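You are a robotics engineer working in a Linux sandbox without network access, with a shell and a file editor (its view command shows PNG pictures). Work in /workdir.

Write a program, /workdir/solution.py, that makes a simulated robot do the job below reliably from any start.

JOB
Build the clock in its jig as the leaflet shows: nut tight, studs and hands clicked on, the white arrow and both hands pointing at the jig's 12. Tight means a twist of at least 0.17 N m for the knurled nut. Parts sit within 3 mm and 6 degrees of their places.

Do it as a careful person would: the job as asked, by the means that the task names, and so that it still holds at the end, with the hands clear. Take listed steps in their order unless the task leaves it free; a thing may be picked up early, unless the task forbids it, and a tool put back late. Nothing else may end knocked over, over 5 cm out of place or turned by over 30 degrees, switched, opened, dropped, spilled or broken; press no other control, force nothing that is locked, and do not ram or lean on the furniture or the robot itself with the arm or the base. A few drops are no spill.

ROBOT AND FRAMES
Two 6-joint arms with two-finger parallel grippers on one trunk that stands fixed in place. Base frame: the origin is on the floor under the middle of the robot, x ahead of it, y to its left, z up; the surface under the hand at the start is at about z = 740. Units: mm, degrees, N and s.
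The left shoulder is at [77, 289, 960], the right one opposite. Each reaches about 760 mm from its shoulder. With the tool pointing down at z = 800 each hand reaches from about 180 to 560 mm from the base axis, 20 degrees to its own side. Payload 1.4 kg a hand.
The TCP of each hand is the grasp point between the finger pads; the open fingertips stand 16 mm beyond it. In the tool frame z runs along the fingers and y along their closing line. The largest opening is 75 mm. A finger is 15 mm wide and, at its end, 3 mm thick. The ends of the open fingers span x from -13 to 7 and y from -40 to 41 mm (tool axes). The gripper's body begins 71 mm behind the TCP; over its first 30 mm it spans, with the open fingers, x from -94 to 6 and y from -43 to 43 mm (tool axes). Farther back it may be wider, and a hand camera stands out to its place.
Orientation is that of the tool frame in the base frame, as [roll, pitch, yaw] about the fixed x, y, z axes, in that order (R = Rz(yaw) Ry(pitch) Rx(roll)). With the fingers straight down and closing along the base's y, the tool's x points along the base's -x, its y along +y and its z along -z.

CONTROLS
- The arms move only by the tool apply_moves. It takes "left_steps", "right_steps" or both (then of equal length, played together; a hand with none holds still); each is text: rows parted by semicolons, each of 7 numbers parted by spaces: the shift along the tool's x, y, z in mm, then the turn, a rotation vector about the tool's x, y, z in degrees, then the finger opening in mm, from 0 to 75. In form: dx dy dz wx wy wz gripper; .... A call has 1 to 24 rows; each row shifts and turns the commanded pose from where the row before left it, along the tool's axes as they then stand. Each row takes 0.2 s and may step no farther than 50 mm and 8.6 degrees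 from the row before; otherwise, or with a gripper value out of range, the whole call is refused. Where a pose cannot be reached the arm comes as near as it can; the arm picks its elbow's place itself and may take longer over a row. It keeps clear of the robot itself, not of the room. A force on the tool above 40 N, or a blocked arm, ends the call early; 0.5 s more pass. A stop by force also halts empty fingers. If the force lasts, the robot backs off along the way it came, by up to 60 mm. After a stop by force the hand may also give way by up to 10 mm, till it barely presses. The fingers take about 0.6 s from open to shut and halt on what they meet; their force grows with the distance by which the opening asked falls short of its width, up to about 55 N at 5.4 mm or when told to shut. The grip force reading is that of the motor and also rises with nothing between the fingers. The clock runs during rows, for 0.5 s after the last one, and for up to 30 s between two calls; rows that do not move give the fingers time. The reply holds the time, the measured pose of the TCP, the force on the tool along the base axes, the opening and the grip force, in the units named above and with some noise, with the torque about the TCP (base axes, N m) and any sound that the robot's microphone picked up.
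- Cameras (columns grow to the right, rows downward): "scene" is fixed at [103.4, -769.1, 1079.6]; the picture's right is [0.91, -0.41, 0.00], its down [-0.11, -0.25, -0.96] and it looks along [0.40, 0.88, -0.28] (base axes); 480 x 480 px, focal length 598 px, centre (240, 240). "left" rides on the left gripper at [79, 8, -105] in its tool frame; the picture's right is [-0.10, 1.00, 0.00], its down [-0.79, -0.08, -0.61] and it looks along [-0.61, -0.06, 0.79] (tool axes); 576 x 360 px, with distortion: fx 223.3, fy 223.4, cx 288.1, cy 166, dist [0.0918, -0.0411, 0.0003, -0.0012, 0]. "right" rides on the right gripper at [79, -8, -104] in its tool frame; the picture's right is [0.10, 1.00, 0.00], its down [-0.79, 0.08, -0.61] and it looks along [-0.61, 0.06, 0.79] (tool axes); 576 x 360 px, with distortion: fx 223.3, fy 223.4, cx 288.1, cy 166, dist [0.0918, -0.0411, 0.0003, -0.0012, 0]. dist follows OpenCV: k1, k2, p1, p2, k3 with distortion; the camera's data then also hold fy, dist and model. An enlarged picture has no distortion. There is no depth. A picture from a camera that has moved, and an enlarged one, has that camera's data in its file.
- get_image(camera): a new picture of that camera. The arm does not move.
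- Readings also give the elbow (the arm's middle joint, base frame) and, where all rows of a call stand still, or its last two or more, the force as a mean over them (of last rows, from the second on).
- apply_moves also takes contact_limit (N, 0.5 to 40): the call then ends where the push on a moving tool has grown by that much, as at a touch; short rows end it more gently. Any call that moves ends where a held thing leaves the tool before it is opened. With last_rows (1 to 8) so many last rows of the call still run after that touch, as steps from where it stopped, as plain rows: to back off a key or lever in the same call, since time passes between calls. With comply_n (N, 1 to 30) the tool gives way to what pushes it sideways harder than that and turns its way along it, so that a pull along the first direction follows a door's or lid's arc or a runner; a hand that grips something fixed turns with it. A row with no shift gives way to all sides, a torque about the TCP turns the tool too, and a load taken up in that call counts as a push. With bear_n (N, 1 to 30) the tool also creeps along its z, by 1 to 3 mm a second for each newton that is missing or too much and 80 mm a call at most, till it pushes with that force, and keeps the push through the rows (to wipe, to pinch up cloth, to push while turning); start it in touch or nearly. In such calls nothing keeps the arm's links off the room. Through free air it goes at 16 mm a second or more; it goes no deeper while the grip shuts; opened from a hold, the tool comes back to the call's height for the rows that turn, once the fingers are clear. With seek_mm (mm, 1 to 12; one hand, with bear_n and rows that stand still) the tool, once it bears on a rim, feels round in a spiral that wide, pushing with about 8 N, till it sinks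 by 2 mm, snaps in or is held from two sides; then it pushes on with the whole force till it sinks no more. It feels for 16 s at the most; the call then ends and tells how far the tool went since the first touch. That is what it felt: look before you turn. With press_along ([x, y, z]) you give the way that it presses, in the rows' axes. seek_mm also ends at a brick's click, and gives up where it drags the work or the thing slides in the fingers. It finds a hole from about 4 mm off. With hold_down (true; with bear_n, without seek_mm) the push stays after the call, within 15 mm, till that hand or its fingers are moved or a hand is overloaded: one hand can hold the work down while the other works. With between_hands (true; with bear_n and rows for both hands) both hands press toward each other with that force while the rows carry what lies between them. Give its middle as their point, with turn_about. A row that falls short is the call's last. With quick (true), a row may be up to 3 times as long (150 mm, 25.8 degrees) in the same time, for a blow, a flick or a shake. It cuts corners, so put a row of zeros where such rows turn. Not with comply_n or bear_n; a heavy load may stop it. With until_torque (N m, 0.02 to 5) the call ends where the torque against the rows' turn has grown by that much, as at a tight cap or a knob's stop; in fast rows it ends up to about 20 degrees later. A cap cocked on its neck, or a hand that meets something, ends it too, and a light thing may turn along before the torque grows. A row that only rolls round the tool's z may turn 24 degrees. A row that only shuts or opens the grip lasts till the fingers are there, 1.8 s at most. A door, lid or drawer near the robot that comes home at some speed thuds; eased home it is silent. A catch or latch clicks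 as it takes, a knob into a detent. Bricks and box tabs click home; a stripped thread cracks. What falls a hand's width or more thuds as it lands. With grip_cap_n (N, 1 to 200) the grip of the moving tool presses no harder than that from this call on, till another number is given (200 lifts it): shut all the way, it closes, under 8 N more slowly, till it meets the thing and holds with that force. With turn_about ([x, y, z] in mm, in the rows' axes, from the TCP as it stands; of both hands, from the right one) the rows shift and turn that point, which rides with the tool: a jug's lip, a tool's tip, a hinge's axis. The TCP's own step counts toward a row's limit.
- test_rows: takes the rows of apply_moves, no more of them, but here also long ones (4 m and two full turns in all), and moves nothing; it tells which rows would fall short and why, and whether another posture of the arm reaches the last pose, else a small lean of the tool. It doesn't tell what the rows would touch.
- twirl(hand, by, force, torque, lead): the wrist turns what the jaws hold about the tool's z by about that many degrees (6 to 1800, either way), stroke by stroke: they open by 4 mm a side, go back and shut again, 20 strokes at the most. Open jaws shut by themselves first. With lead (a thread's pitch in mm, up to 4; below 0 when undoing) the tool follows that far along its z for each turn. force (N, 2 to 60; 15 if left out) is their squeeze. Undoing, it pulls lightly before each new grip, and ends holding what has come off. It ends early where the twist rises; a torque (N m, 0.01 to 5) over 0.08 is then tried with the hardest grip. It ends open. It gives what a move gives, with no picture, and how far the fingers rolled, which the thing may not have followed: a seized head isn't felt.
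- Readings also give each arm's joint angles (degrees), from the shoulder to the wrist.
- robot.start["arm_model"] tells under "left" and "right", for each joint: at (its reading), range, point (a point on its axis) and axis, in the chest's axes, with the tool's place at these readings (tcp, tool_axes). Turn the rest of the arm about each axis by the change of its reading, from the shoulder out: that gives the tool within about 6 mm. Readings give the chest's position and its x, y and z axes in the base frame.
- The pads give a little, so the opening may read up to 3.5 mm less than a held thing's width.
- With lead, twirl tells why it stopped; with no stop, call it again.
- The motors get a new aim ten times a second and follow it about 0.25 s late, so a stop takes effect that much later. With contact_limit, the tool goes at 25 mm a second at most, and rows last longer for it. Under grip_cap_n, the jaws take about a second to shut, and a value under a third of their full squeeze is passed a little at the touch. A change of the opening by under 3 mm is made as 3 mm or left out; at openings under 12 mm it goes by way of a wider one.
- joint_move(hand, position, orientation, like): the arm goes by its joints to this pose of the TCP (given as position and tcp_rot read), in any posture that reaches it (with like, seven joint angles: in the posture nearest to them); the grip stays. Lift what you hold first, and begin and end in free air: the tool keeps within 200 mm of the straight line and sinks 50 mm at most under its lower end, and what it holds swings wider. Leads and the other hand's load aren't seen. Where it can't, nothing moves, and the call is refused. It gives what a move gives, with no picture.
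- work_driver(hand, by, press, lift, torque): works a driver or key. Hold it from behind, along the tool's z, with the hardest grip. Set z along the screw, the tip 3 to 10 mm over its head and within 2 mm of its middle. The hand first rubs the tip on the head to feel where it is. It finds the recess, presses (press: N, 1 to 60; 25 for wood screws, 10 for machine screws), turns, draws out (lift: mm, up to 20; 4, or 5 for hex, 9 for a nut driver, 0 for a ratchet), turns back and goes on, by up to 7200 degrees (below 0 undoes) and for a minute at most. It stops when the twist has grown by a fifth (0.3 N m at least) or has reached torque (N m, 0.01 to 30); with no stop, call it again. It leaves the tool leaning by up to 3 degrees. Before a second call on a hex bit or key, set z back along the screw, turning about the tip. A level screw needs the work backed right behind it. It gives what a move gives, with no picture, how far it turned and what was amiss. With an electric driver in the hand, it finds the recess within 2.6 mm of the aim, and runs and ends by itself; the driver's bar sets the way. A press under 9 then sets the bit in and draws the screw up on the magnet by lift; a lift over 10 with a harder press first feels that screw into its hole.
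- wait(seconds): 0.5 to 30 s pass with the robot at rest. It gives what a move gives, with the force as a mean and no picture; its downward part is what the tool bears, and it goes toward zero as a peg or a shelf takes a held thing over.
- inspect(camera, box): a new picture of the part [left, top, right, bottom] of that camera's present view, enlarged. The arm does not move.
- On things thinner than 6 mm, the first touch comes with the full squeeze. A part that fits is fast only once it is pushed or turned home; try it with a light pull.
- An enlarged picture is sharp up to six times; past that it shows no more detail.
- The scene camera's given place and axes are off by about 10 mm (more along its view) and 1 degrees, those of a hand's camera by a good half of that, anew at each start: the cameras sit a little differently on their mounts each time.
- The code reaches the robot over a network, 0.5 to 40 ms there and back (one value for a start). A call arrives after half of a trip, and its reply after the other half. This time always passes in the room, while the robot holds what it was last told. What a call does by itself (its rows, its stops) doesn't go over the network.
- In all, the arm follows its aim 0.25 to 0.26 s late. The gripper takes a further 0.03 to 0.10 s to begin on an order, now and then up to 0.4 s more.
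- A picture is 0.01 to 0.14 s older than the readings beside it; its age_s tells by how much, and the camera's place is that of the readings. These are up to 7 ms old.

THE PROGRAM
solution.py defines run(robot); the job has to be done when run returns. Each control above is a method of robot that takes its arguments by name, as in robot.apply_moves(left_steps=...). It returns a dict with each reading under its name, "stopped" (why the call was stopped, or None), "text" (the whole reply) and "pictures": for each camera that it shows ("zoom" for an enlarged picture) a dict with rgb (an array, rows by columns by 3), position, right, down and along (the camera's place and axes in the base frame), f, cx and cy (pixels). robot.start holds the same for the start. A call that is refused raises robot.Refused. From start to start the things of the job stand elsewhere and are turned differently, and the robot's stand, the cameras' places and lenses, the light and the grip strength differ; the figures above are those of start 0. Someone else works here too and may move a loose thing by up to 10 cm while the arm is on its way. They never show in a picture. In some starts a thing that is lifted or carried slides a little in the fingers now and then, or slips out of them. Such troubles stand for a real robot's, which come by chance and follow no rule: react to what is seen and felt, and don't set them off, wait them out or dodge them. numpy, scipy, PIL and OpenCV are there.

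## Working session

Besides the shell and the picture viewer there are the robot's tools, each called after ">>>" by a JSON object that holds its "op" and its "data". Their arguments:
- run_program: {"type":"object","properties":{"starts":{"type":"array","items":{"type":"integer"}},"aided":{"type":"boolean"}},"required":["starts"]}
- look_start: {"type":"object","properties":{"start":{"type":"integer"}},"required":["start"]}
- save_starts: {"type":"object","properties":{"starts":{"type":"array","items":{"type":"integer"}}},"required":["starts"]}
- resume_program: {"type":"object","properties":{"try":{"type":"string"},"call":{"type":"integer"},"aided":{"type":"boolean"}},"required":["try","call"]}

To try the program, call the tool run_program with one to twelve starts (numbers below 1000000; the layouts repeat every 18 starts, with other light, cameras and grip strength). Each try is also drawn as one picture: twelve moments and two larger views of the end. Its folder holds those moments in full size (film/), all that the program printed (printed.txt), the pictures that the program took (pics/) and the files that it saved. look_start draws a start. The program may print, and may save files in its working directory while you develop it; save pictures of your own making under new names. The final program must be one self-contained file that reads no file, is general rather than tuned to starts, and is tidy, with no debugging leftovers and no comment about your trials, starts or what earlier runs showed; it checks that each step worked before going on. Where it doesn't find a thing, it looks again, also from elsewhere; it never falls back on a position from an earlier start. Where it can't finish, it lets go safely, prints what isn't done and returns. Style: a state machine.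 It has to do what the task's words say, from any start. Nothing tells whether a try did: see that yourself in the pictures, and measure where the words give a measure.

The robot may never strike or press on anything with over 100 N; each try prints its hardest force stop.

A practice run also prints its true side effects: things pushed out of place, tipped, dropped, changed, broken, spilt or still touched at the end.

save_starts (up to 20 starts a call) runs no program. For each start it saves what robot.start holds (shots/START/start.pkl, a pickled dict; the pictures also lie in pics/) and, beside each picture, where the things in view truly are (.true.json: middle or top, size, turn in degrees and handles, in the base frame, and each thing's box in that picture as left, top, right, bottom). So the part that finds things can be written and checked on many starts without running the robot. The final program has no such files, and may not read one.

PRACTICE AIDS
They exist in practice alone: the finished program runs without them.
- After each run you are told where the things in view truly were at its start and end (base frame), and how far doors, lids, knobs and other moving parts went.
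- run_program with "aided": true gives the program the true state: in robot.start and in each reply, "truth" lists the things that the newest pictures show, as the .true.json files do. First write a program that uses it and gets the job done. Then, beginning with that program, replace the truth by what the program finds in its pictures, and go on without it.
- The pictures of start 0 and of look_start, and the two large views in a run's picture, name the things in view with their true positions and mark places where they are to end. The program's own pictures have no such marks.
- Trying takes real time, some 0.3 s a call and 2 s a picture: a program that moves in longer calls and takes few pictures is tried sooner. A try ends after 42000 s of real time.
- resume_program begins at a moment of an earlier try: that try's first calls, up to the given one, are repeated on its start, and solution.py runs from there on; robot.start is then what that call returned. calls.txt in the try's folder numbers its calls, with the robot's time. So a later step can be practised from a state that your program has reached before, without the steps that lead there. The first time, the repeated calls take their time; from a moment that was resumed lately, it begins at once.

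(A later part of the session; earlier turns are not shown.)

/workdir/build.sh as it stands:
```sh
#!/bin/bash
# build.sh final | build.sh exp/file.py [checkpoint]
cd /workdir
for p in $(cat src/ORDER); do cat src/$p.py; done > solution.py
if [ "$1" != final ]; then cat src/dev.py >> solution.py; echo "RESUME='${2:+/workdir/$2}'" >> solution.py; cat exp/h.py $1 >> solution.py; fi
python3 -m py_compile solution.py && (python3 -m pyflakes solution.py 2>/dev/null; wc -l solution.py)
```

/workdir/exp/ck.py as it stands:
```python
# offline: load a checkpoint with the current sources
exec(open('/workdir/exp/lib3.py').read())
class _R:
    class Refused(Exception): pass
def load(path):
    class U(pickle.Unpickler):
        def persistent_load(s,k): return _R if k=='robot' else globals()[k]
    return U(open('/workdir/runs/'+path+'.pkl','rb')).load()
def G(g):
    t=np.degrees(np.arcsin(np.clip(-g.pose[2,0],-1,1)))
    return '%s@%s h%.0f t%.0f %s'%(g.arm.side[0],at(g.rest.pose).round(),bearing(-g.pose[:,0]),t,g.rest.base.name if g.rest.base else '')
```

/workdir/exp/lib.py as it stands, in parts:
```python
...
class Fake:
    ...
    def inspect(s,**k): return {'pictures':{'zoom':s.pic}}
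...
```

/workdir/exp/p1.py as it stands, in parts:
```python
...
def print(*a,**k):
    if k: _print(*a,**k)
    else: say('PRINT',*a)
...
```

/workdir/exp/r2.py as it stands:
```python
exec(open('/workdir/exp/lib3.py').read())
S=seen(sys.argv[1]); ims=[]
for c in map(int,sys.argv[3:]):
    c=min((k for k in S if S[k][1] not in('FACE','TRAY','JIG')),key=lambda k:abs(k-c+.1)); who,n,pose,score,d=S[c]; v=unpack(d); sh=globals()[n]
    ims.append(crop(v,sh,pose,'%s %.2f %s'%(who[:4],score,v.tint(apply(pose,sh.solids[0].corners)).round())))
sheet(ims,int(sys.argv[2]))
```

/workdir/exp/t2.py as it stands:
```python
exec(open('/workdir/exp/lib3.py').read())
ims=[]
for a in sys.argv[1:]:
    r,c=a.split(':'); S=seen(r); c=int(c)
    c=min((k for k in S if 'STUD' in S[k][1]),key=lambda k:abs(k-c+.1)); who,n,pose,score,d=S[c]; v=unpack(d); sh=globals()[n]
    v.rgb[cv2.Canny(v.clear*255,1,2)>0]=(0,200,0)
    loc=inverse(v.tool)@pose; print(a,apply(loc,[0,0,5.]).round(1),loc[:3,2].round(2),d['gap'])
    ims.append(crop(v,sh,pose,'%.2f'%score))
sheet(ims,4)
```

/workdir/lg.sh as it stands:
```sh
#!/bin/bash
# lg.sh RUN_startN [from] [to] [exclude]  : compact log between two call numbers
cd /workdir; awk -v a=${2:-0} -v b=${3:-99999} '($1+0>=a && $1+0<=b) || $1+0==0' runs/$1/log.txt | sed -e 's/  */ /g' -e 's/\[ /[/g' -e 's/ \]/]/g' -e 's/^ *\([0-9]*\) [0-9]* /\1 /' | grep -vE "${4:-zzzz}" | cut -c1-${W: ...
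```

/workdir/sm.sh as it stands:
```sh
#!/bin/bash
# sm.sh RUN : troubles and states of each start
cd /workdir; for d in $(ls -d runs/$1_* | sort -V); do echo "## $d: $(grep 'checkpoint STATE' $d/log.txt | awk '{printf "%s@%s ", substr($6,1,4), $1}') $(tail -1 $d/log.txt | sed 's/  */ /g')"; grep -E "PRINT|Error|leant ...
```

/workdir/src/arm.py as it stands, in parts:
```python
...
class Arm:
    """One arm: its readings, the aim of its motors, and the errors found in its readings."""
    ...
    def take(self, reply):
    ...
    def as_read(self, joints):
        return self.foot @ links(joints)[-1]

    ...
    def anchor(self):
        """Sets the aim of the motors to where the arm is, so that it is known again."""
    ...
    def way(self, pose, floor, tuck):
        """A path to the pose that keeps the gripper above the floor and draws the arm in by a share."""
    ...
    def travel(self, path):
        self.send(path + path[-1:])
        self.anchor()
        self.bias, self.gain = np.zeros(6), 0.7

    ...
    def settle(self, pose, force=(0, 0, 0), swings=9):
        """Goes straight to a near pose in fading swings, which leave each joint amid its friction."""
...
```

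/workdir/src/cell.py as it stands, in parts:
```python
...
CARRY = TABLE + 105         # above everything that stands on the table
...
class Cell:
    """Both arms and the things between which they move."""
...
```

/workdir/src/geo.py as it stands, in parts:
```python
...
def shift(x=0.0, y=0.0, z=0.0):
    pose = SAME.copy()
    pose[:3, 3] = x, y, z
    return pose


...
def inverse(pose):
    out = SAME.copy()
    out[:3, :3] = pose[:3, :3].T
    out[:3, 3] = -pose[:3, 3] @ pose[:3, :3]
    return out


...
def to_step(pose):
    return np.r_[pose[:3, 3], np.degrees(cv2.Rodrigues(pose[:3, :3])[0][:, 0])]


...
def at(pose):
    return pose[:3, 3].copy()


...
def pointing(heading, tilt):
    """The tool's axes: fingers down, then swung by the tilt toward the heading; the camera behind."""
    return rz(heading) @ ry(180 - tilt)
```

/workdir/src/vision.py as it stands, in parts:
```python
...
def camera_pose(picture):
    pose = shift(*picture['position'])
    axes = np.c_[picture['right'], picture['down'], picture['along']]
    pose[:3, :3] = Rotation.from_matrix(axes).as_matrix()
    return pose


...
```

```bash
cd /workdir; N=16 ./sm.sh 057; python3 exp/t1.py 057
```

```text
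## runs/057_start9: SURV@0 PART@87 MOVE@219 PART@295 MOVE@505 GASK@601 PART@852 GASK@1118  1252 995 END real 1082 cpu 188
 265 267 PRINT Trying again: the jig is not where it was.
 273 289 PRINT MOVEMENT: the jig is not where it was.
 830 771 PRINT GASKET: no loose gasket is to be seen.
1244 984 PRINT GASKET: no loose gasket is to be seen.
1252 995 PRINT Not done: the gasket is not on the shaft; the face is not on the shaft; the arrow does not point at the jig's 12; t
## runs/057_start10: SURV@0 PART@90 MOVE@275 GASK@326 FACE@379 ARRO@423 WASH@472 NUT@533 TIGH@589 ARRO@608 ARRO@692 QUAR@788 HOUR@1037 PART@2508 HOUR@2628  2721 4101 END real 5370 cpu 199
 483 598 >> apply_moves stopped in row 3 (left hand): the held thing left the tool; the commanded pose is now the measured one
 484 598 PRINT Trying again: the left arm was stopped: stopped in row 3 (left hand): the held thing left the tool; the commanded p
 774 1222 >> apply_moves stopped in row 19 (left hand): the torque grew by the amount asked; the commanded pose is now the measure
1294 2055 PRINT Trying again: the hour stud does not find its place on the face.
1525 2427 PRINT Trying again: the hour stud does not find its place on the face.
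1667 2647 PRINT Trying again: the hour stud does not find its place on the tray.
1813 2874 PRINT Trying again: the hour stud does not find its place on the tray.
1952 3085 PRINT Trying again: the hour stud does not find its place on the tray.
2217 3546 >> apply_moves stopped in row 4 (left hand): the held thing left the tool; the commanded pose is now the measured one
2218 3547 >> joint_move heard: thud
2218 3547 PRINT Trying again: the left arm was stopped: stopped in row 4 (left hand): the held thing left the tool; the commanded 
2486 3896 PRINT HOUR_STUDS: no loose hour stud is to be seen.
2713 4090 PRINT HOUR_STUDS: no loose hour stud is to be seen.
2721 4101 PRINT Not done: not all hour studs are clicked on; the hour hand is not clicked on; the minute hand is not clicked on; t
## runs/057_start11: SURV@0 PART@91 MOVE@262 GASK@319 FACE@351 ARRO@398 WASH@432 NUT@484 TIGH@514 ARRO@577 QUAR@663 HOUR@836 HOUR@2641 MINU@2676 CHEC@2723  2773 4326 END real 6143 cpu 181
 632 970 >> apply_moves stopped in row 5 (left hand): the torque grew by the amount asked; the commanded pose is now the measured 
 650 992 >> apply_moves stopped in row 3 (left hand): the torque grew by the amount asked; the commanded pose is now the measured 
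1061 1638 PRINT Trying again: the hour stud does not find its place on the face.
1237 1932 PRINT Trying again: the hour stud has moved.
1400 2203 PRINT Trying again: the hour stud does not find its place on the face.
1621 2562 PRINT Trying again: the hour stud does not find its place on the face.
1745 2745 PRINT Trying again: the hour stud does not find its place on the face.
1797 2843 PRINT Trying again: the right arm was stopped: out of reach.
2005 3175 PRINT Trying again: the hour stud does not find its place on the face.
2144 3386 PRINT Trying again: the hour stud does not find its place on the tray.
2282 3600 PRINT Trying again: the hour stud does not find its place on the tray.
2415 3800 PRINT Trying again: the hour stud does not find its place on the tray.
2773 4326 PRINT The clock is built.
## runs/057_start12: SURV@0 PART@91 MOVE@281 GASK@335 FACE@365 ARRO@409 WASH@442 NUT@534 TIGH@561 ARRO@610 ARRO@684 QUAR@732 PART@1177 QUAR@1334 HOUR@1519 HOUR@2192 PART@2324 HOUR@2366 MINU@2434 CHEC@2505  2548 3587 END real 4570 cpu 277
 457 575 >> apply_moves stopped in row 18 (left hand): the held thing left the tool; the commanded pose is now the measured one
 458 576 PRINT Trying again: the left arm was stopped: stopped in row 18 (left hand): the held thing left the tool; the commanded 
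 719 1111 >> apply_moves stopped in row 7 (left hand): the torque grew by the amount asked; the commanded pose is now the measured
 892 1356 PRINT Trying again: the quarter stud does not find its place on the face.
1155 1616 PRINT QUARTER_STUDS: no loose quarter stud is to be seen.
1566 2082 >> apply_moves stopped in row 5 (left hand): the held thing left the tool; the commanded pose is now the measured one
1567 2082 PRINT Trying again: the left arm was stopped: stopped in row 5 (left hand): the held thing left the tool; the commanded 
2302 3260 PRINT HOUR_HAND: no loose hour hand is to be seen.
2548 3587 PRINT The clock is built.
## runs/057_start13: SURV@0 PART@91 MOVE@280 GASK@316 PART@521 GASK@786   896 667 END real 824 cpu 140
 499 435 PRINT GASKET: no loose gasket is to be seen.
 888 654 PRINT GASKET: no loose gasket is to be seen.
 896 667 PRINT Not done: the gasket is not on the shaft; the face is not on the shaft; the arrow does not point at the jig's 12; t
## runs/057_start14: SURV@0 PART@90 MOVE@329 GASK@393 FACE@422 ARRO@466 WASH@499 NUT@530 TIGH@557 ARRO@569 QUAR@693 HOUR@1193 HOUR@1670 MINU@1705 CHEC@1770  1813 2776 END real 3597 cpu 144
 676 961 >> apply_moves stopped in row 7 (left hand): the torque grew by the amount asked; the commanded pose is now the measured 
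 994 1418 PRINT Trying again: the quarter stud does not find its place on the face.
1813 2776 PRINT The clock is built.
## runs/057_start15: SURV@0 PART@92 MOVE@332 GASK@358 FACE@387 ARRO@432 WASH@468 NUT@552 TIGH@599 QUAR@705 HOUR@924 PART@3272 HOUR@3445  3570 4879 END real 6557 cpu 316
 372 316 >> apply_moves heard: thud, thud, thud
 479 524 PRINT Trying again: the washer has moved.
 495 550 >> apply_moves stopped in row 4 (left hand): the held thing left the tool; the commanded pose is now the measured one
 496 550 PRINT Trying again: the left arm was stopped: stopped in row 4 (left hand): the held thing left the tool; the commanded p
 566 689 >> apply_moves stopped in row 5 (left hand): the held thing left the tool; the commanded pose is now the measured one
 567 690 PRINT Trying again: the left arm was stopped: stopped in row 5 (left hand): the held thing left the tool; the commanded p
 691 972 >> apply_moves stopped in row 6 (left hand): the torque grew by the amount asked; the commanded pose is now the measured 
 748 1057 >> apply_moves stopped in row 4 (left hand): the held thing left the tool; the commanded pose is now the measured one
 749 1057 PRINT Trying again: the left arm was stopped: stopped in row 4 (left hand): the held thing left the tool; the commanded 
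1219 1728 PRINT Trying again: the hour stud does not find its place on the face.
1353 1917 PRINT Trying again: the hour stud does not find its place on the face.
1673 2402 PRINT Trying again: the hour stud has moved.
1964 2867 PRINT Trying again: the hour stud does not find its place on the face.
2101 3074 PRINT Trying again: the hour stud does not find its place on the face.
2234 3265 PRINT Trying again: the hour stud does not find its place on the face.
2372 3466 PRINT Trying again: the hour stud does not find its place on the face.
## runs/057_start16: SURV@0 PART@90 MOVE@342 GASK@419 FACE@449 ARRO@495 WASH@542 NUT@609 PART@794 NUT@1011 TIGH@1048 QUAR@1163 HOUR@1302 HOUR@1899 PART@2022 HOUR@2191  2306 2829 END real 3377 cpu 317
 379 298 >> apply_moves stopped in row 3 (right hand): the held thing left the tool; the commanded pose is now the measured one
 380 298 PRINT Trying again: the right arm was stopped: stopped in row 3 (right hand): the held thing left the tool; the commanded
 772 822 PRINT NUT: no loose nut is to be seen.
1146 1264 >> apply_moves stopped in row 7 (left hand): the torque grew by the amount asked; the commanded pose is now the measured
1429 1730 PRINT Trying again: the hour stud has moved.
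2000 2599 PRINT HOUR_HAND: no loose hour hand is to be seen.
2298 2816 PRINT HOUR_HAND: no loose hour hand is to be seen.
2306 2829 PRINT Not done: the hour hand is not clicked on; the minute hand is not clicked on; the finished clock has not passed it
## runs/057_start17: SURV@0 PART@90 MOVE@282 GASK@338 FACE@393 ARRO@446 WASH@451 NUT@478 TIGH@532 ARRO@594 QUAR@695 HOUR@887 HOUR@2267 MINU@2376 CHEC@2437  2480 3894 END real 4655 cpu 171
 290 227 PRINT Trying again: the movement has moved.
 682 1010 >> apply_moves stopped in row 5 (left hand): the torque grew by the amount asked; the commanded pose is now the measured
1149 1771 PRINT Trying again: the hour stud does not find its place on the face.
1291 1991 PRINT Trying again: the hour stud does not find its place on the tray.
1432 2208 PRINT Trying again: the hour stud does not find its place on the tray.
1603 2506 PRINT Trying again: the hour stud does not find its place on the tray.
1746 2727 PRINT Trying again: the hour stud does not find its place on the tray.
1891 2954 PRINT Trying again: the hour stud does not find its place on the tray.
2480 3894 PRINT The clock is built.
('hand', 'face', 2) 1 2 1 2 1 5 1
('hand', 'face', 3) 1
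('stud', 'face', 0) 9x 1 9x 9x 3 9x 2 9x 9x 1! 1 9x 3 3 2 1 1 9x 9x 1 9x 9x 9x 9x 9x 9x 9x 7 9x
('stud', 'face', 2) 1! 2 1 1 1 1 1 1 1 1 1 1 1 1! 1 1 1 1 1 9x 1 2 4 1 1 2 1 1 1 1 1! 1! 9x 3 1 1 1 1 1 1 1 1 1 1 1 1 1 1 1 1 1 1 1 1 1 1 1 1 1 1 1 1 1 1 1 2 1 1 1 1
('stud', 'face', 3) 2 1 5 1 1 1 1
('stud', 'tray', 0) 9x 9x 9x 1 1 1 1 9x 9x 9x 5 1 1 1 1 1 2 1 1 1 7 1 1 2 2 4 1 1 2 1 9x 9x 9x 9x 9x 2 1 1
('stud', 'tray', 1) 1
```

```bash
cd /workdir
python3 exp/t1.py 057 "len(g['felt'])>4" | tail -n +8 | cut -c1-200
```

```text
10 1168 h face t-40 snap 0 |0.9/3.3 |0.6/4.6 5.6/2.4 |0.7/4.7 4.9/2.5 |0.5/4.7 3.0/4.3 |1.4/5.0 3.5/4.3 |0.9/5.5 3.3/4.9 |0.7/4.7
10 1396 h face t-40 snap 0 |1.3/3.1 |1.0/4.8 5.7/2.3 |2.3/4.8 5.5/2.6 |1.0/5.1 6.0/2.7 |0.5/4.8 5.8/2.2 |2.5/5.0 5.4/2.7 |1.3/4.4
10 1539 h tray t-30 snap 0 |2.5/3.3 |0.9/4.8 6.1/1.6 |1.1/4.5 4.0/3.9 |1.6/3.7 5.7/0.9 |0.5/4.8 6.8/4.4 |0.6/4.8 2.0/4.2 |1.7/4.6
10 1680 h tray t-30 snap 0 |0.9/3.7 |0.9/4.9 3.6/4.2 |0.7/5.1 5.4/2.0 |0.3/4.2 6.1/2.1 |1.7/5.0 6.5/1.8 |1.5/5.2 5.4/2.1 |1.3/5.3
10 1826 h tray t-30 snap 0 |1.2/5.2 |0.6/4.6 5.9/0.1 |1.0/4.8 2.8/4.6 |0.8/4.9 5.9/0.8 |0.6/4.7 2.7/4.3 |1.7/4.2 2.6/3.7 |1.2/5.0
10 2290 h face t30 snap 1 |0.4/3.4 2.1/3.4 |1.4/3.5 1.9/2.8 |0.8/3.9 2.4/3.6 |2.2/3.5 |1.8/4.5 1.3/4.5 |1.5/5.2 3.2/1.2
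11 935 h face t-40 snap 0 |1.2/2.2 |2.5/4.9 2.9/5.0 |1.9/5.4 2.2/5.4 |2.2/5.3 3.5/4.0 |0.5/5.2 3.7/4.4 |2.3/5.8 4.1/4.4 |3.7/5.1
11 1275 h face t-40 snap 0 |1.8/1.6 |1.8/4.7 3.3/4.5 |0.3/5.1 2.2/4.6 |1.6/5.3 2.5/5.0 |1.9/5.0 1.7/4.8 |1.1/5.0 2.7/4.6 |1.6/5.0
11 1498 h face t-40 snap 0 |3.5/4.5 |1.4/4.2 1.7/4.4 |2.1/5.5 2.2/5.3 |1.5/4.7 1.9/5.8 |3.0/4.9 2.7/5.0 |2.3/4.1 2.5/4.8 |3.2/2.7
11 1634 h face t-40 snap 0 |4.3/2.8 |5.0/5.5 1.8/5.2 |6.1/6.2 |4.3/5.6 1.5/5.2 |5.0/6.1 |5.1/5.5 |4.9/5.9 2.1/5.1 |5.2/6.2 |4.9/6.2
11 1882 h face t-40 snap 0 |2.5/1.5 |2.6/5.1 1.9/4.0 |4.3/6.3 1.7/5.6 |2.1/4.1 0.9/3.5 |3.2/4.8 1.3/3.2 |1.4/4.2 1.4/3.6 |0.9/4.6
11 2018 h tray t-30 snap 0 |1.6/3.9 |0.9/5.6 3.3/5.3 |1.0/5.0 3.9/5.0 |2.7/5.2 4.2/5.0 |0.7/5.2 2.0/4.8 |0.5/4.1 4.3/3.8 |0.4/4.8
11 2156 h tray t-30 snap 0 |1.3/4.7 |3.2/5.0 1.7/5.4 |1.3/4.8 0.8/6.0 |1.5/4.1 1.4/4.6 |2.2/4.1 1.3/3.9 |1.9/5.0 6.0/5.5 |1.7/4.6
11 2294 h tray t-30 snap 0 |2.7/2.6 |2.8/6.8 6.5/8.1 |1.1/6.0 3.2/7.0 |1.3/5.6 2.1/5.6 |2.8/6.4 3.8/7.1 |0.9/6.6 2.5/8.2 |1.5/5.8
11 2428 h tray t-30 snap 0 |1.8/3.1 |1.9/5.3 1.1/4.7 |1.2/6.1 0.9/7.3 |1.4/4.3 1.0/3.6 |0.8/6.1 1.9/6.0 |2.1/2.4
12 766 q face t10 snap 0 |0.8/8.0 2.8/8.4 |1.4/7.8 2.2/8.1 |1.0/8.0 4.1/5.1 |3.4/4.0 |0.7/8.5 2.9/4.3 |1.7/8.8 2.7/9.6 |1.2/6.1
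14 870 q face t10 snap 0 |2.9/1.9 |0.4/5.0 0.5/5.2 |0.6/4.8 1.0/4.0 |1.3/6.0 1.9/7.0 |1.0/6.3 0.1/5.0 |1.0/5.1 3.2/4.8 |1.5/6.5
15 1097 h face t-40 snap 0 |5.1/6.6 |2.7/4.8 0.7/5.5 |4.4/5.6 1.5/6.3 |3.3/4.8 1.2/5.5 |4.5/5.2 0.2/5.8 |4.2/4.7 0.8/5.4 |2.8/5.3
15 1231 h face t-40 snap 0 |3.6/5.3 |2.1/6.0 1.7/6.5 |2.0/5.9 1.2/6.5 |3.7/6.1 1.8/6.1 |2.1/5.4 1.3/5.8 |3.2/5.3 0.7/5.8 |1.2/5.9
15 1433 h tray t-35 snap 0 |1.8/7.5 |0.4/5.3 2.5/5.8 |0.5/5.6 4.3/1.7 |0.7/5.2 4.6/1.8 |0.7/5.3 4.1/1.9 |0.8/5.1 4.3/1.4 |1.1/5.0
15 1840 h face t-40 snap 0 |0.6/7.1 |2.2/4.8 1.2/5.2 |1.1/5.4 1.2/5.8 |2.5/5.1 1.1/5.8 |1.8/5.3 1.2/5.4 |0.8/5.2 1.2/5.4 |0.9/6.4
15 1977 h face t-40 snap 0 |1.9/8.4 |1.0/5.4 0.6/5.9 |2.4/4.9 1.1/5.6 |1.8/5.0 1.1/4.9 |0.4/4.9 0.8/5.2 |1.1/4.7 0.6/5.0 |1.2/4.7
15 2113 h face t-40 snap 0 |3.3/7.7 |3.2/4.8 5.7/2.0 |3.7/5.1 5.9/1.7 |2.7/4.4 5.8/0.9 |3.1/4.6 2.4/5.3 |3.9/4.5 1.8/5.0 |3.1/4.8
15 2247 h face t-40 snap 0 |1.9/7.7 |3.4/4.9 6.0/2.1 |2.9/4.4 5.7/0.9 |2.3/4.9 5.0/1.8 |2.6/4.7 5.8/1.1 |2.8/4.2 1.3/4.8 |1.6/4.7
15 2385 h face t-40 snap 0 |1.9/8.0 |2.3/5.5 5.3/1.9 |2.5/5.6 1.2/6.0 |2.1/5.3 1.8/5.6 |1.6/5.6 1.1/6.1 |0.7/5.7 0.9/6.1 |1.8/5.4
15 2522 h face t-40 snap 0 |2.3/7.8 |0.9/5.5 2.9/5.7 |1.3/5.6 5.9/1.8 |1.8/5.3 6.0/1.5 |0.4/5.6 6.1/1.6 |0.1/5.5 6.6/2.4 |1.2/5.4
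15 2662 h face t-40 snap 0 |3.6/8.8 |2.9/4.9 0.4/5.3 |5.0/5.9 1.9/6.3 |5.2/5.7 |2.6/5.0 1.3/5.5 |2.2/5.0 1.2/5.8 |0.4/5.5 0.4/5.8
16 1435 h face t-40 snap 1 |0.8/5.8 |0.5/4.9 1.0/5.2 |0.9/4.9 1.9/5.6 |1.7/4.9 0.6/5.3 |1.0/4.4 4.6/0.8 |1.8/4.6 4.9/1.2 |1.3/4.6
17 1026 h face t-40 snap 0 |2.0/4.7 |1.0/5.3 5.4/2.8 |0.6/5.2 1.0/6.0 |1.3/5.6 0.2/6.2 |2.5/5.2 0.9/5.4 |1.3/4.9 0.8/5.3 |2.1/4.9
17 1162 h tray t-35 snap 0 |0.9/5.1 |1.1/5.8 2.2/6.3 |1.1/5.3 1.8/5.9 |0.4/5.2 1.8/5.5 |0.6/5.5 1.7/5.9 |0.4/5.7 1.2/6.1 |1.1/5.4
17 1305 h tray t-35 snap 0 |0.9/5.3 |0.5/5.2 4.3/2.9 |0.6/4.7 2.2/5.1 |0.7/4.9 1.6/5.2 |0.6/4.9 2.0/5.6 |0.3/4.9 2.0/5.5 |1.0/5.1
17 1472 h tray t-35 snap 0 |2.2/7.9 |1.9/5.4 0.3/5.7 |1.7/5.1 2.8/5.4 |0.4/4.8 1.2/5.4 |0.4/4.8 2.0/5.1 |0.6/5.0 1.9/5.2 |0.8/5.2
17 1616 h tray t-35 snap 0 |1.3/6.7 |1.1/4.8 1.7/5.7 |1.5/5.0 4.9/1.6 |0.4/5.0 4.8/1.6 |1.0/5.1 2.1/5.5 |1.1/5.2 1.7/5.4 |1.3/5.0
17 1760 h tray t-35 snap 0 |1.9/7.3 |1.8/5.4 0.3/5.5 |0.5/5.1 5.5/1.4 |0.6/5.3 1.9/5.7 |1.4/4.6 4.8/1.3 |1.2/5.3 0.7/5.9 |0.9/5.0
17 2296 h face t10 snap 1 |0.4/14.1 3.1/5.2 |0.6/14.7 3.1/8.0 |2.4/14.2 |0.6/14.2 2.8/4.7 |0.7/14.3 3.8/1.1
```

```bash
cd /workdir && ./lg.sh 057_start17 1150 1215 "reach|see refit|opening" | tail -n +2 | cut -c1-190
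```

```text
1154 see look HOUR_STUD 0.41/0.56 [503.6 -104.7 794.7] yaw -21.7 lean 91.2
1154 held vs plan [1.3 1. 0.3] [0.1 -0.9 -0.]
1156 LOWER 2.2 l [-0.4 -0.2 0.2] F [-1.4 0.7 2.1] gap 10.6
1159 plan hour stud [500.2 -108.7 754.8] y122 l90 l@[500. -109. 755.] h-58 t45 > l@[367. -19. 757.] h-129 t-35 tray > l@[367. -19. 757.] h-39 t10 tray > l@[480. 239. 788.
1162 recognise hour stud True 0.63/0.53/1.00 [498.6 -110.1 754.7] y-60 l90.0
1162 plan hour stud [498.6 -110.1 754.7] y123 l90 l@[499. -110. 755.] h-57 t45 > l@[367. -19. 757.] h-129 t-35 tray > l@[367. -19. 757.] h-39 t10 tray > l@[480. 239. 788.
1162 LEG hour stud l90 l@[499. -110. 755.] h-57 t45 > l@[367. -19. 757.] h-129 t-35 tray
1167 see look HOUR_STUD 0.71/1.00 [499. -109.7 755.2] yaw -59.6 lean 90.0
1170 see look HOUR_STUD 0.68/1.00 [499. -109.4 755.2] yaw -84.5 lean 90.0
1171 LOWER 3.0 l [490.4 -96.9 765.4] F [-1.4 0.8 1.8] gap 27.2
1178 see look HOUR_STUD 0.29/0.64 [368.8 -16.4 772.9] yaw 50.6 lean 10.2
1178 held vs plan [0.9 1.8 -1.1] [0. -0. 0.]
1182 LOWER 5.5 l [-0.3 0.1 4.2] F [-1.3 1.8 4.4] gap 10.8
1183 see look HOUR_STUD 0.26/0.54 [371.8 -22.7 762.6] yaw 50.4 lean 8.9
1183 held vs plan [0.8 3.5 -1.5] [0.1 -0.1 0.]
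1184 SEEN [-0.6 -0.7 5.1] 
1185 TOUCH [0. 0. -0.]
1187 see look HOUR_STUD 0.36/0.59 [369.5 -15.7 775.1] yaw 50.6 lean 10.8
1187 held vs plan [1. 1.5 -1.3] [-0. -0.1 0.1]
1191 LOWER 6.1 l [0.2 -0.3 4.6] F [-1.6 -0.8 3.7] gap 10.8
1192 see look HOUR_STUD 0.25/0.58 [369. -17. 762.2] yaw 50.5 lean 9.7
1192 held vs plan [1.3 3.1 -2.] [0. -0.2 0.1]
1193 SEEN [0.1 -1.1 5.8] 
1194 stir l [0.1 1.1 1.2] F [0.1 0.8 0.8] gap 10.8
1195 see look HOUR_STUD 0.23/0.50 [369.7 -17.2 762.9] yaw 50.6 lean 9.3
1195 held vs plan [1.5 4.8 -2.5] [0. -0.3 0.1]
1196 SEEN [2.2 0.3 6.3] 
1196 FELT hour stud False
1199 see look HOUR_STUD 0.29/0.64 [367.2 -15.3 772.1] yaw 50.5 lean 9.3
1199 held vs plan [0.7 2. -1.3] [0. -0.1 0.]
1203 LOWER 5.7 l [0.1 -0.5 4.2] F [-1.3 -0.8 2.7] gap 10.8
1204 see look HOUR_STUD 0.22/0.54 [367.8 -17.9 761.7] yaw 50.4 lean 9.7
1204 held vs plan [0.9 3.9 -1.6] [0.1 -0.2 -0.]
1205 SEEN [-0.1 -1.1 5.3] 
1206 stir l [-0.4 1.5 1.1] F [-0.4 1.5 2.6] gap 10.8
1207 see look HOUR_STUD 0.15/0.67 [369.3 -16.6 762.8] yaw 50.9 lean 10.0
1207 held vs plan [1.6 5.7 -2.] [0.2 -0.2 0.]
1208 SEEN [1.6 0.9 5.9] 
1208 FELT hour stud False
1211 see look HOUR_STUD 0.29/0.62 [367.8 -15.9 774.8] yaw 50.6 lean 9.9
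1211 held vs plan [0.9 1.9 -1.1] [0.1 -0.1 -0.]
1215 LOWER 6.1 l [-1. -0. 4.5] F [-0.1 0.1 1.1] gap 10.8
```

```bash
cd /workdir && cat > exp/u5.py <<'E'
exec(open('/workdir/exp/ck.py').read())
for r in range(9,18):
    job=load('057_start%d/ck_0'%r)
    print(r,*[to_step(a.mount) for a in job.cell.arms])
E
python3 exp/u5.py; for s in 10 11 15 16 17; do echo $s; grep -A1 "see look HOUR_STUD 0.[123]" runs/057_start$s/log.txt | grep held | head -400 | awk 'NR%9==0' | head -8 | sed 's/  */ /g' | cut -c1-60 | paste - - - -; done; python3 exp/r2.py 057_start17 5 1178 1183 1192 1195 1207 1041 1046 1490 1630 1636
```

```text
9 [  78.47    8.24 -104.78  -28.36  -31.34   91.8 ] [  79.24   -8.11 -104.91  -30.48  -27.79   81.2 ]
10 [  78.63    6.9  -104.72  -28.35  -31.37   91.84] [  79.39   -7.95 -105.23  -30.55  -27.76   81.09]
11 [  78.73    7.03 -105.02  -28.44  -31.34   91.86] [  79.07   -7.74 -104.97  -30.6   -27.61   81.16]
12 [  80.15    7.5  -104.69  -28.45  -31.27   91.74] [  79.21   -7.28 -104.58  -30.54  -27.69   81.05]
13 [  79.68    7.25 -104.92  -28.41  -31.28   91.84] [  79.45   -7.65 -104.75  -30.61  -27.64   81.14]
14 [  78.78    8.38 -104.8   -28.44  -31.46   91.67] [  78.97   -8.01 -104.95  -30.58  -27.82   81.04]
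15 [  80.14    8.32 -104.86  -28.63  -31.3    91.75] [  79.26   -7.54 -104.49  -30.72  -27.65   81.07]
16 [  79.86    6.72 -104.93  -28.41  -31.34   91.95] [  79.29   -7.35 -104.97  -30.5   -27.69   81.19]
17 [  79.83    8.74 -105.13  -28.49  -31.41   91.72] [  78.95   -7.54 -104.84  -30.55  -27.72   81.11]
10
1223 1958 held vs plan [ 2.3 -5.3 2.1] [0.2 0.8 0.2]	1261 2008 held vs plan [ 0.8 -1.6 -0.2] [0. 0.1 0.1]	1336 2127 held vs plan [-0.7 -1.6 0.7] [ 0.3 -1.6 0.1]	1461 2337 held vs plan [ 0.6 -4.3 0.8] [0.1 0.3 0.2]
1511 2408 held vs plan [ 2.5 -5.9 2.4] [ 0.2 -0.9 0.3]	1575 2516 held vs plan [-0.2 -1.9 0.2] [0.1 0.1 0. ]	1615 2573 held vs plan [-0.4 -3.9 0.5] [0.2 0.3 0.1]	1651 2625 held vs plan [-0.1 -4.2 0.7] [0.1 0.3 0.1]
11
 985 1536 held vs plan [ 0.8 -2.5 -0.7] [-0.1 -0. 0.1]	1021 1584 held vs plan [ 0.4 -2.9 -0.9] [-0. -0. 0.1]	1059 1636 held vs plan [ 0.9 -3.9 -1. ] [-0.1 -0. 0. ]	1327 2098 held vs plan [ 1.3 -4.3 -0.3] [-0.1 0.4 0.1]
1378 2170 held vs plan [ 1.4 -1.7 -0.8] [-0.1 0. 0. ]	1446 2286 held vs plan [ 1.3 -4.4 -1.2] [-0.2 -0.1 0.1]	2049 3254 held vs plan [ 0.1 -4.5 -1. ] [-0.2 0. 0.1]	2083 3301 held vs plan [-0. -4.9 -0.7] [-0.2 -0.2 0.1]
15
1151 1640 held vs plan [ 0.4 4.4 -2.5] [-0.3 -0.5 0.1]	1194 1696 held vs plan [ 1.5 2.7 -1.1] [-0.3 -1.1 0.1]	1265 1803 held vs plan [ 0.4 2. -0.5] [-0.1 -0.1 0. ]	1307 1860 held vs plan [ 0.1 5.6 -1.3] [-0.4 -0.6 -0.1]
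1344 1906 held vs plan [ 0.2 1.9 -0.6] [-0.1 -0.1 -0. ]	1471 2098 held vs plan [ 0.2 3.1 -1.3] [-0.3 -0.4 0.1]	1505 2144 held vs plan [-0.2 3.1 -1.1] [-0.2 -0.3 0. ]	1619 2307 held vs plan [1.5 2.2 0.8] [-0.4 -0.1 -0.2]
16
1485 1813 held vs plan [-0.2 -2.9 -1.9] [0.1 0.1 0.3]	1523 1865 held vs plan [-0.4 -3.9 -2.5] [0.1 0.2 0.4]		
17
1049 1633 held vs plan [ 0.5 1.7 -1.4] [ 0. -0. 0.]	1087 1684 held vs plan [ 0.5 3. -1.8] [ 0. -0.2 0. ]	1121 1732 held vs plan [ 0.5 3.5 -2.1] [-0. -0.1 0.1]	1183 1836 held vs plan [ 0.8 3.5 -1.5] [ 0.1 -0.1 0. ]
1219 1889 held vs plan [ 1.2 5.5 -1.7] [ 0.2 -0.2 0.1]	1253 1936 held vs plan [ 1.2 5.2 -2.6] [ 0.1 -0.2 0. ]	1289 1990 held vs plan [ 1. 5.2 -2.3] [ 0.1 -0.3 0.1]	1354 2100 held vs plan [ 2. 1.7 -0.2] [ 0. -0.1 -0. ]Traceback (most recent call last):
  File "/workdir/exp/r2.py", line 4, in <module>
    c=min((k for k in S if S[k][1] not in('FACE','TRAY','JIG')),key=lambda k:abs(k-c+.1)); who,n,pose,score,d=S[c]; v=unpack(d); sh=globals()[n]
                                                                                                                                    ~~~~~~~~~^^^
KeyError: '?'
```

View /workdir/view/a.png

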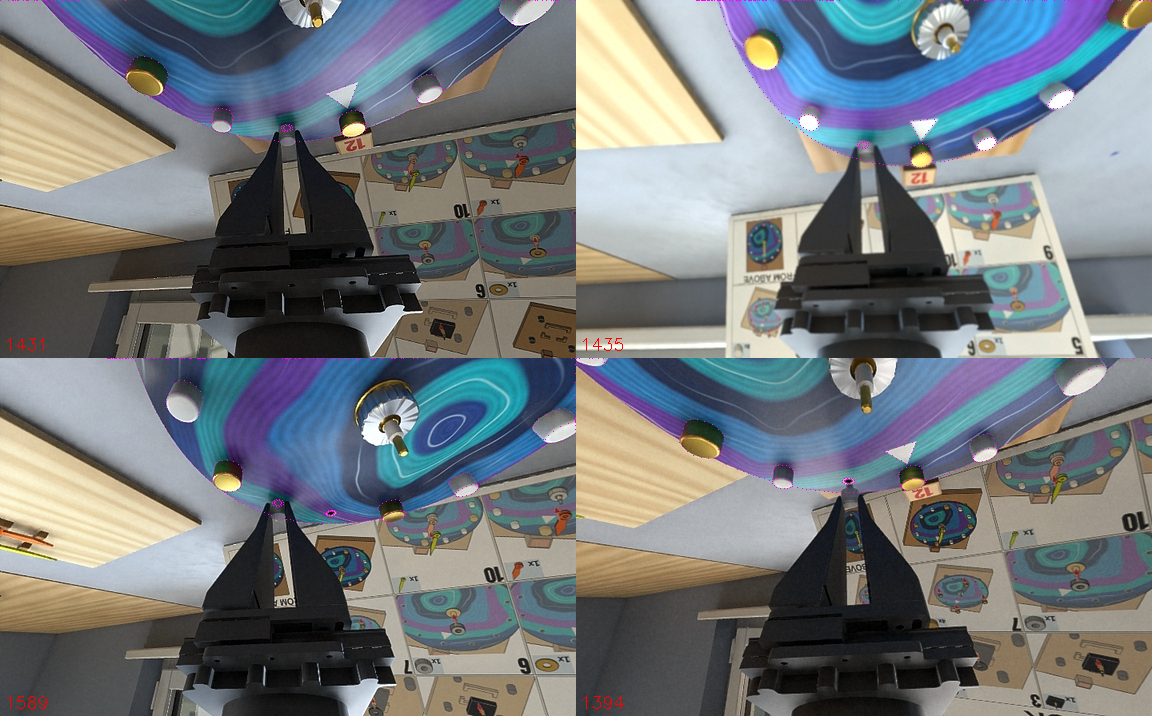

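```bash
cd /workdir && sed -i "s/('FACE','TRAY','JIG')/('FACE','TRAY','JIG','?')/" exp/r2.py exp/t2.py; cat > exp/u2.py <<'E'
def run(robot):
    cell=Cell(robot)
    for arm in cell.arms[:1]:
        print('start',to_step(arm.mount))
        arm.anchor()
        for k,p in enumerate([shift(380,150*arm.outward,900)@pointing(0,0),shift(450,300*arm.outward,860)@pointing(-60,-30)]):
            arm.travel(arm.way(p,CARRY,0))
            for i in range(4):
                if i==1: arm.settle(p)
                if i>=2: arm.take(robot.wait(seconds=0.5))
                pic=robot.inspect(camera=arm.side,box=[100,100,300,225] if i<3 else [0,0,576,360])['pictures']['zoom']
                print(i,to_step(inverse(arm.as_read(arm.joints))@camera_pose(pic)),at(arm.as_read(arm.joints)),pic['position'])
E
./build.sh exp/u2.py
```

```text
2242 solution.py
```

>>> {"op": "run_program", "data": {"starts": [10,17]}}

```text
start 10: the program ran to its end; ended at 16 s after 19 calls; force stops 0; side effects: none; picture: runs/058_start10/film.png
truly, at the start (base frame, mm): clock jig middle [573.0, 199.0, 764.0], turned 8.0 degrees; clock movement middle [656.0, -8.0, 775.0], turned 23.0 degrees; rubber gasket middle [453.0, -210.0, 759.0], turned -90.0 degrees; poured clock face middle [515.0, 531.0, 782.0], turned -61.0 degrees; brass washer middle [388.0, -210.0, 758.0], turned -90.0 degrees; knurled nut middle [603.0, -110.0, 754.0], turned -90.0 degrees; quarter stud middle [355.0, 72.0, 748.0], turned 134.0 degrees; hour stud middle [415.0, -66.0, 759.0], turned -90.0 degrees; hour stud middle [495.0, -121.0, 755.0], turned -103.0 degrees; quarter stud middle [371.0, -154.0, 759.0], turned -90.0 degrees; hour stud middle [412.0, 67.0, 746.0], turned -7.0 degrees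; hour stud middle [318.0, -64.0, 746.0], turned -126.0 degrees; quarter stud middle [415.0, -110.0, 759.0], turned -90.0 degrees; hour stud middle [459.0, -154.0, 759.0], turned -90.0 degrees; hour stud middle [419.0, 7.0, 755.0], turned 90.0 degrees; quarter stud middle [486.0, -78.0, 757.0], turned -110.0 degrees
truly, at the end (base frame, mm): clock jig middle [573.0, 199.0, 764.0], turned 8.0 degrees; clock movement middle [656.0, -8.0, 775.0], turned 23.0 degrees; rubber gasket middle [453.0, -210.0, 759.0], turned -90.0 degrees; poured clock face middle [515.0, 531.0, 782.0], turned -61.0 degrees; brass washer middle [388.0, -210.0, 758.0], turned -90.0 degrees; knurled nut middle [603.0, -110.0, 754.0], turned -90.0 degrees; quarter stud middle [355.0, 72.0, 748.0], turned 134.0 degrees; hour stud middle [415.0, -66.0, 759.0], turned -90.0 degrees; hour stud middle [495.0, -121.0, 755.0], turned -103.0 degrees; quarter stud middle [371.0, -154.0, 759.0], turned -90.0 degrees; hour stud middle [412.0, 67.0, 746.0], turned -7.0 degrees; hour stud middle [318.0, -64.0, 746.0], turned -126.0 degrees; quarter stud middle [415.0, -110.0, 759.0], turned -90.0 degrees; hour stud middle [459.0, -154.0, 759.0], turned -90.0 degrees; hour stud middle [419.0, 7.0, 755.0], turned 90.0 degrees; quarter stud middle [486.0, -78.0, 757.0], turned -110.0 degrees
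start [  78.63    6.9  -104.72  -28.35  -31.37   91.84]
0 [  78.72    7.21 -104.66  -28.33  -31.43   91.76] [378.5 153.2 906.2] [ 298.3  159.4 1009.8]
1 [  78.8     7.1  -104.72  -28.33  -31.42   91.75] [381.5 149.7 901.5] [ 301.8  157.3 1005.5]
2 [  78.8     7.1  -104.72  -28.34  -31.44   91.75] [381.5 149.7 901.5] [ 301.8  157.3 1005.5]
3 [  78.8     7.1  -104.62  -28.34  -31.44   91.75] [381.5 149.7 901.6] [ 301.8  157.3 1005.5]
0 [  78.25    7.98 -105.17  -28.47  -31.48   91.79] [456.6 295.6 865.5] [449.3 314.9 995.2]
1 [  78.26    7.98 -105.1   -28.5   -31.43   91.75] [458.6 298.9 859.3] [452.6 316.9 989.2]
2 [  78.31    7.99 -105.19  -28.5   -31.43   91.74] [458.6 298.9 859.3] [452.6 316.9 989.3]
3 [  78.31    7.99 -105.19  -28.49  -31.44   91.74] [458.6 298.9 859.3] [452.6 316.9 989.3]

start 17: the program ran to its end; ended at 16 s after 19 calls; force stops 0; side effects: none; picture: runs/058_start17/film.png
truly, at the start (base frame, mm): clock jig middle [568.0, 190.0, 764.0], turned -90.0 degrees; clock movement middle [378.0, 159.0, 768.0], turned 141.0 degrees; rubber gasket middle [453.0, -210.0, 759.0], turned -90.0 degrees; poured clock face middle [524.0, 526.0, 782.0], turned -44.0 degrees; brass washer middle [388.0, -210.0, 758.0], turned -90.0 degrees; knurled nut middle [633.0, -100.0, 754.0], turned 20.0 degrees; quarter stud middle [310.0, -45.0, 748.0], turned 167.0 degrees; hour stud middle [415.0, -66.0, 759.0], turned -90.0 degrees; hour stud middle [459.0, -110.0, 759.0], turned -90.0 degrees; quarter stud middle [330.0, -159.0, 748.0], turned 97.0 degrees; hour stud middle [371.0, -66.0, 759.0], turned -90.0 degrees; quarter stud middle [415.0, -110.0, 759.0], turned -90.0 degrees; hour stud middle [485.0, -155.0, 757.0],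 turned -90.0 degrees; hour stud middle [436.0, 51.0, 746.0], turned 96.0 degrees; quarter stud middle [495.0, -70.0, 757.0], turned 4.0 degrees; hour stud middle [313.0, 16.0, 746.0], turned 10.0 degrees
truly, at the end (base frame, mm): clock jig middle [568.0, 190.0, 764.0], turned -90.0 degrees; clock movement middle [378.0, 159.0, 768.0], turned 141.0 degrees; rubber gasket middle [453.0, -210.0, 759.0], turned -90.0 degrees; poured clock face middle [524.0, 526.0, 782.0], turned -44.0 degrees; brass washer middle [388.0, -210.0, 758.0], turned -90.0 degrees; knurled nut middle [633.0, -100.0, 754.0], turned 20.0 degrees; quarter stud middle [310.0, -45.0, 748.0], turned 167.0 degrees; hour stud middle [415.0, -66.0, 759.0], turned -90.0 degrees; hour stud middle [459.0, -110.0, 759.0], turned -90.0 degrees; quarter stud middle [330.0, -159.0, 748.0], turned 97.0 degrees; hour stud middle [371.0, -66.0, 759.0], turned -90.0 degrees; quarter stud middle [415.0, -110.0, 759.0], turned -90.0 degrees; hour stud middle [485.0, -155.0, 757.0], turned -90.0 degrees; hour stud middle [436.0, 51.0, 746.0], turned 96.0 degrees; quarter stud middle [495.0, -70.0, 757.0], turned 4.0 degrees; hour stud middle [313.0, 16.0, 746.0], turned 10.0 degrees
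start [  79.83    8.74 -105.13  -28.49  -31.41   91.72]
0 [  79.94    8.34 -104.91  -28.42  -31.4    91.68] [376.1 148.7 905.4] [ 295.6  158.  1009.8]
1 [  79.84    8.76 -104.93  -28.44  -31.46   91.74] [381.1 149.3 902.7] [ 300.7  158.1 1007.2]
2 [  79.55    8.76 -104.87  -28.37  -31.41   91.75] [381.1 149.3 902.9] [ 300.8  158.1 1007.2]
3 [  79.65    8.57 -104.99  -28.45  -31.34   91.78] [381.2 149.3 902.9] [ 300.8  158.1 1007.3]
0 [  80.04    7.79 -104.67  -28.45  -31.34   91.73] [453.5 295.8 863.3] [446.9 315.8 993.6]
1 [  79.85    7.63 -104.34  -28.49  -31.34   91.75] [455.  299.8 861.8] [449.8 319.  991.9]
2 [  79.8     7.63 -104.25  -28.49  -31.35   91.76] [455.  299.8 861.8] [449.8 319.  991.8]
3 [  79.85    7.63 -104.34  -28.49  -31.35   91.75] [455.  299.8 861.8] [449.8 319.  991.9]
```

```bash
cd /workdir
python3 exp/r2.py 057_start17 5 1178 1183 1192 1195 1207 1041 1046 1490 1630 1636
```

```text
(no output)
```

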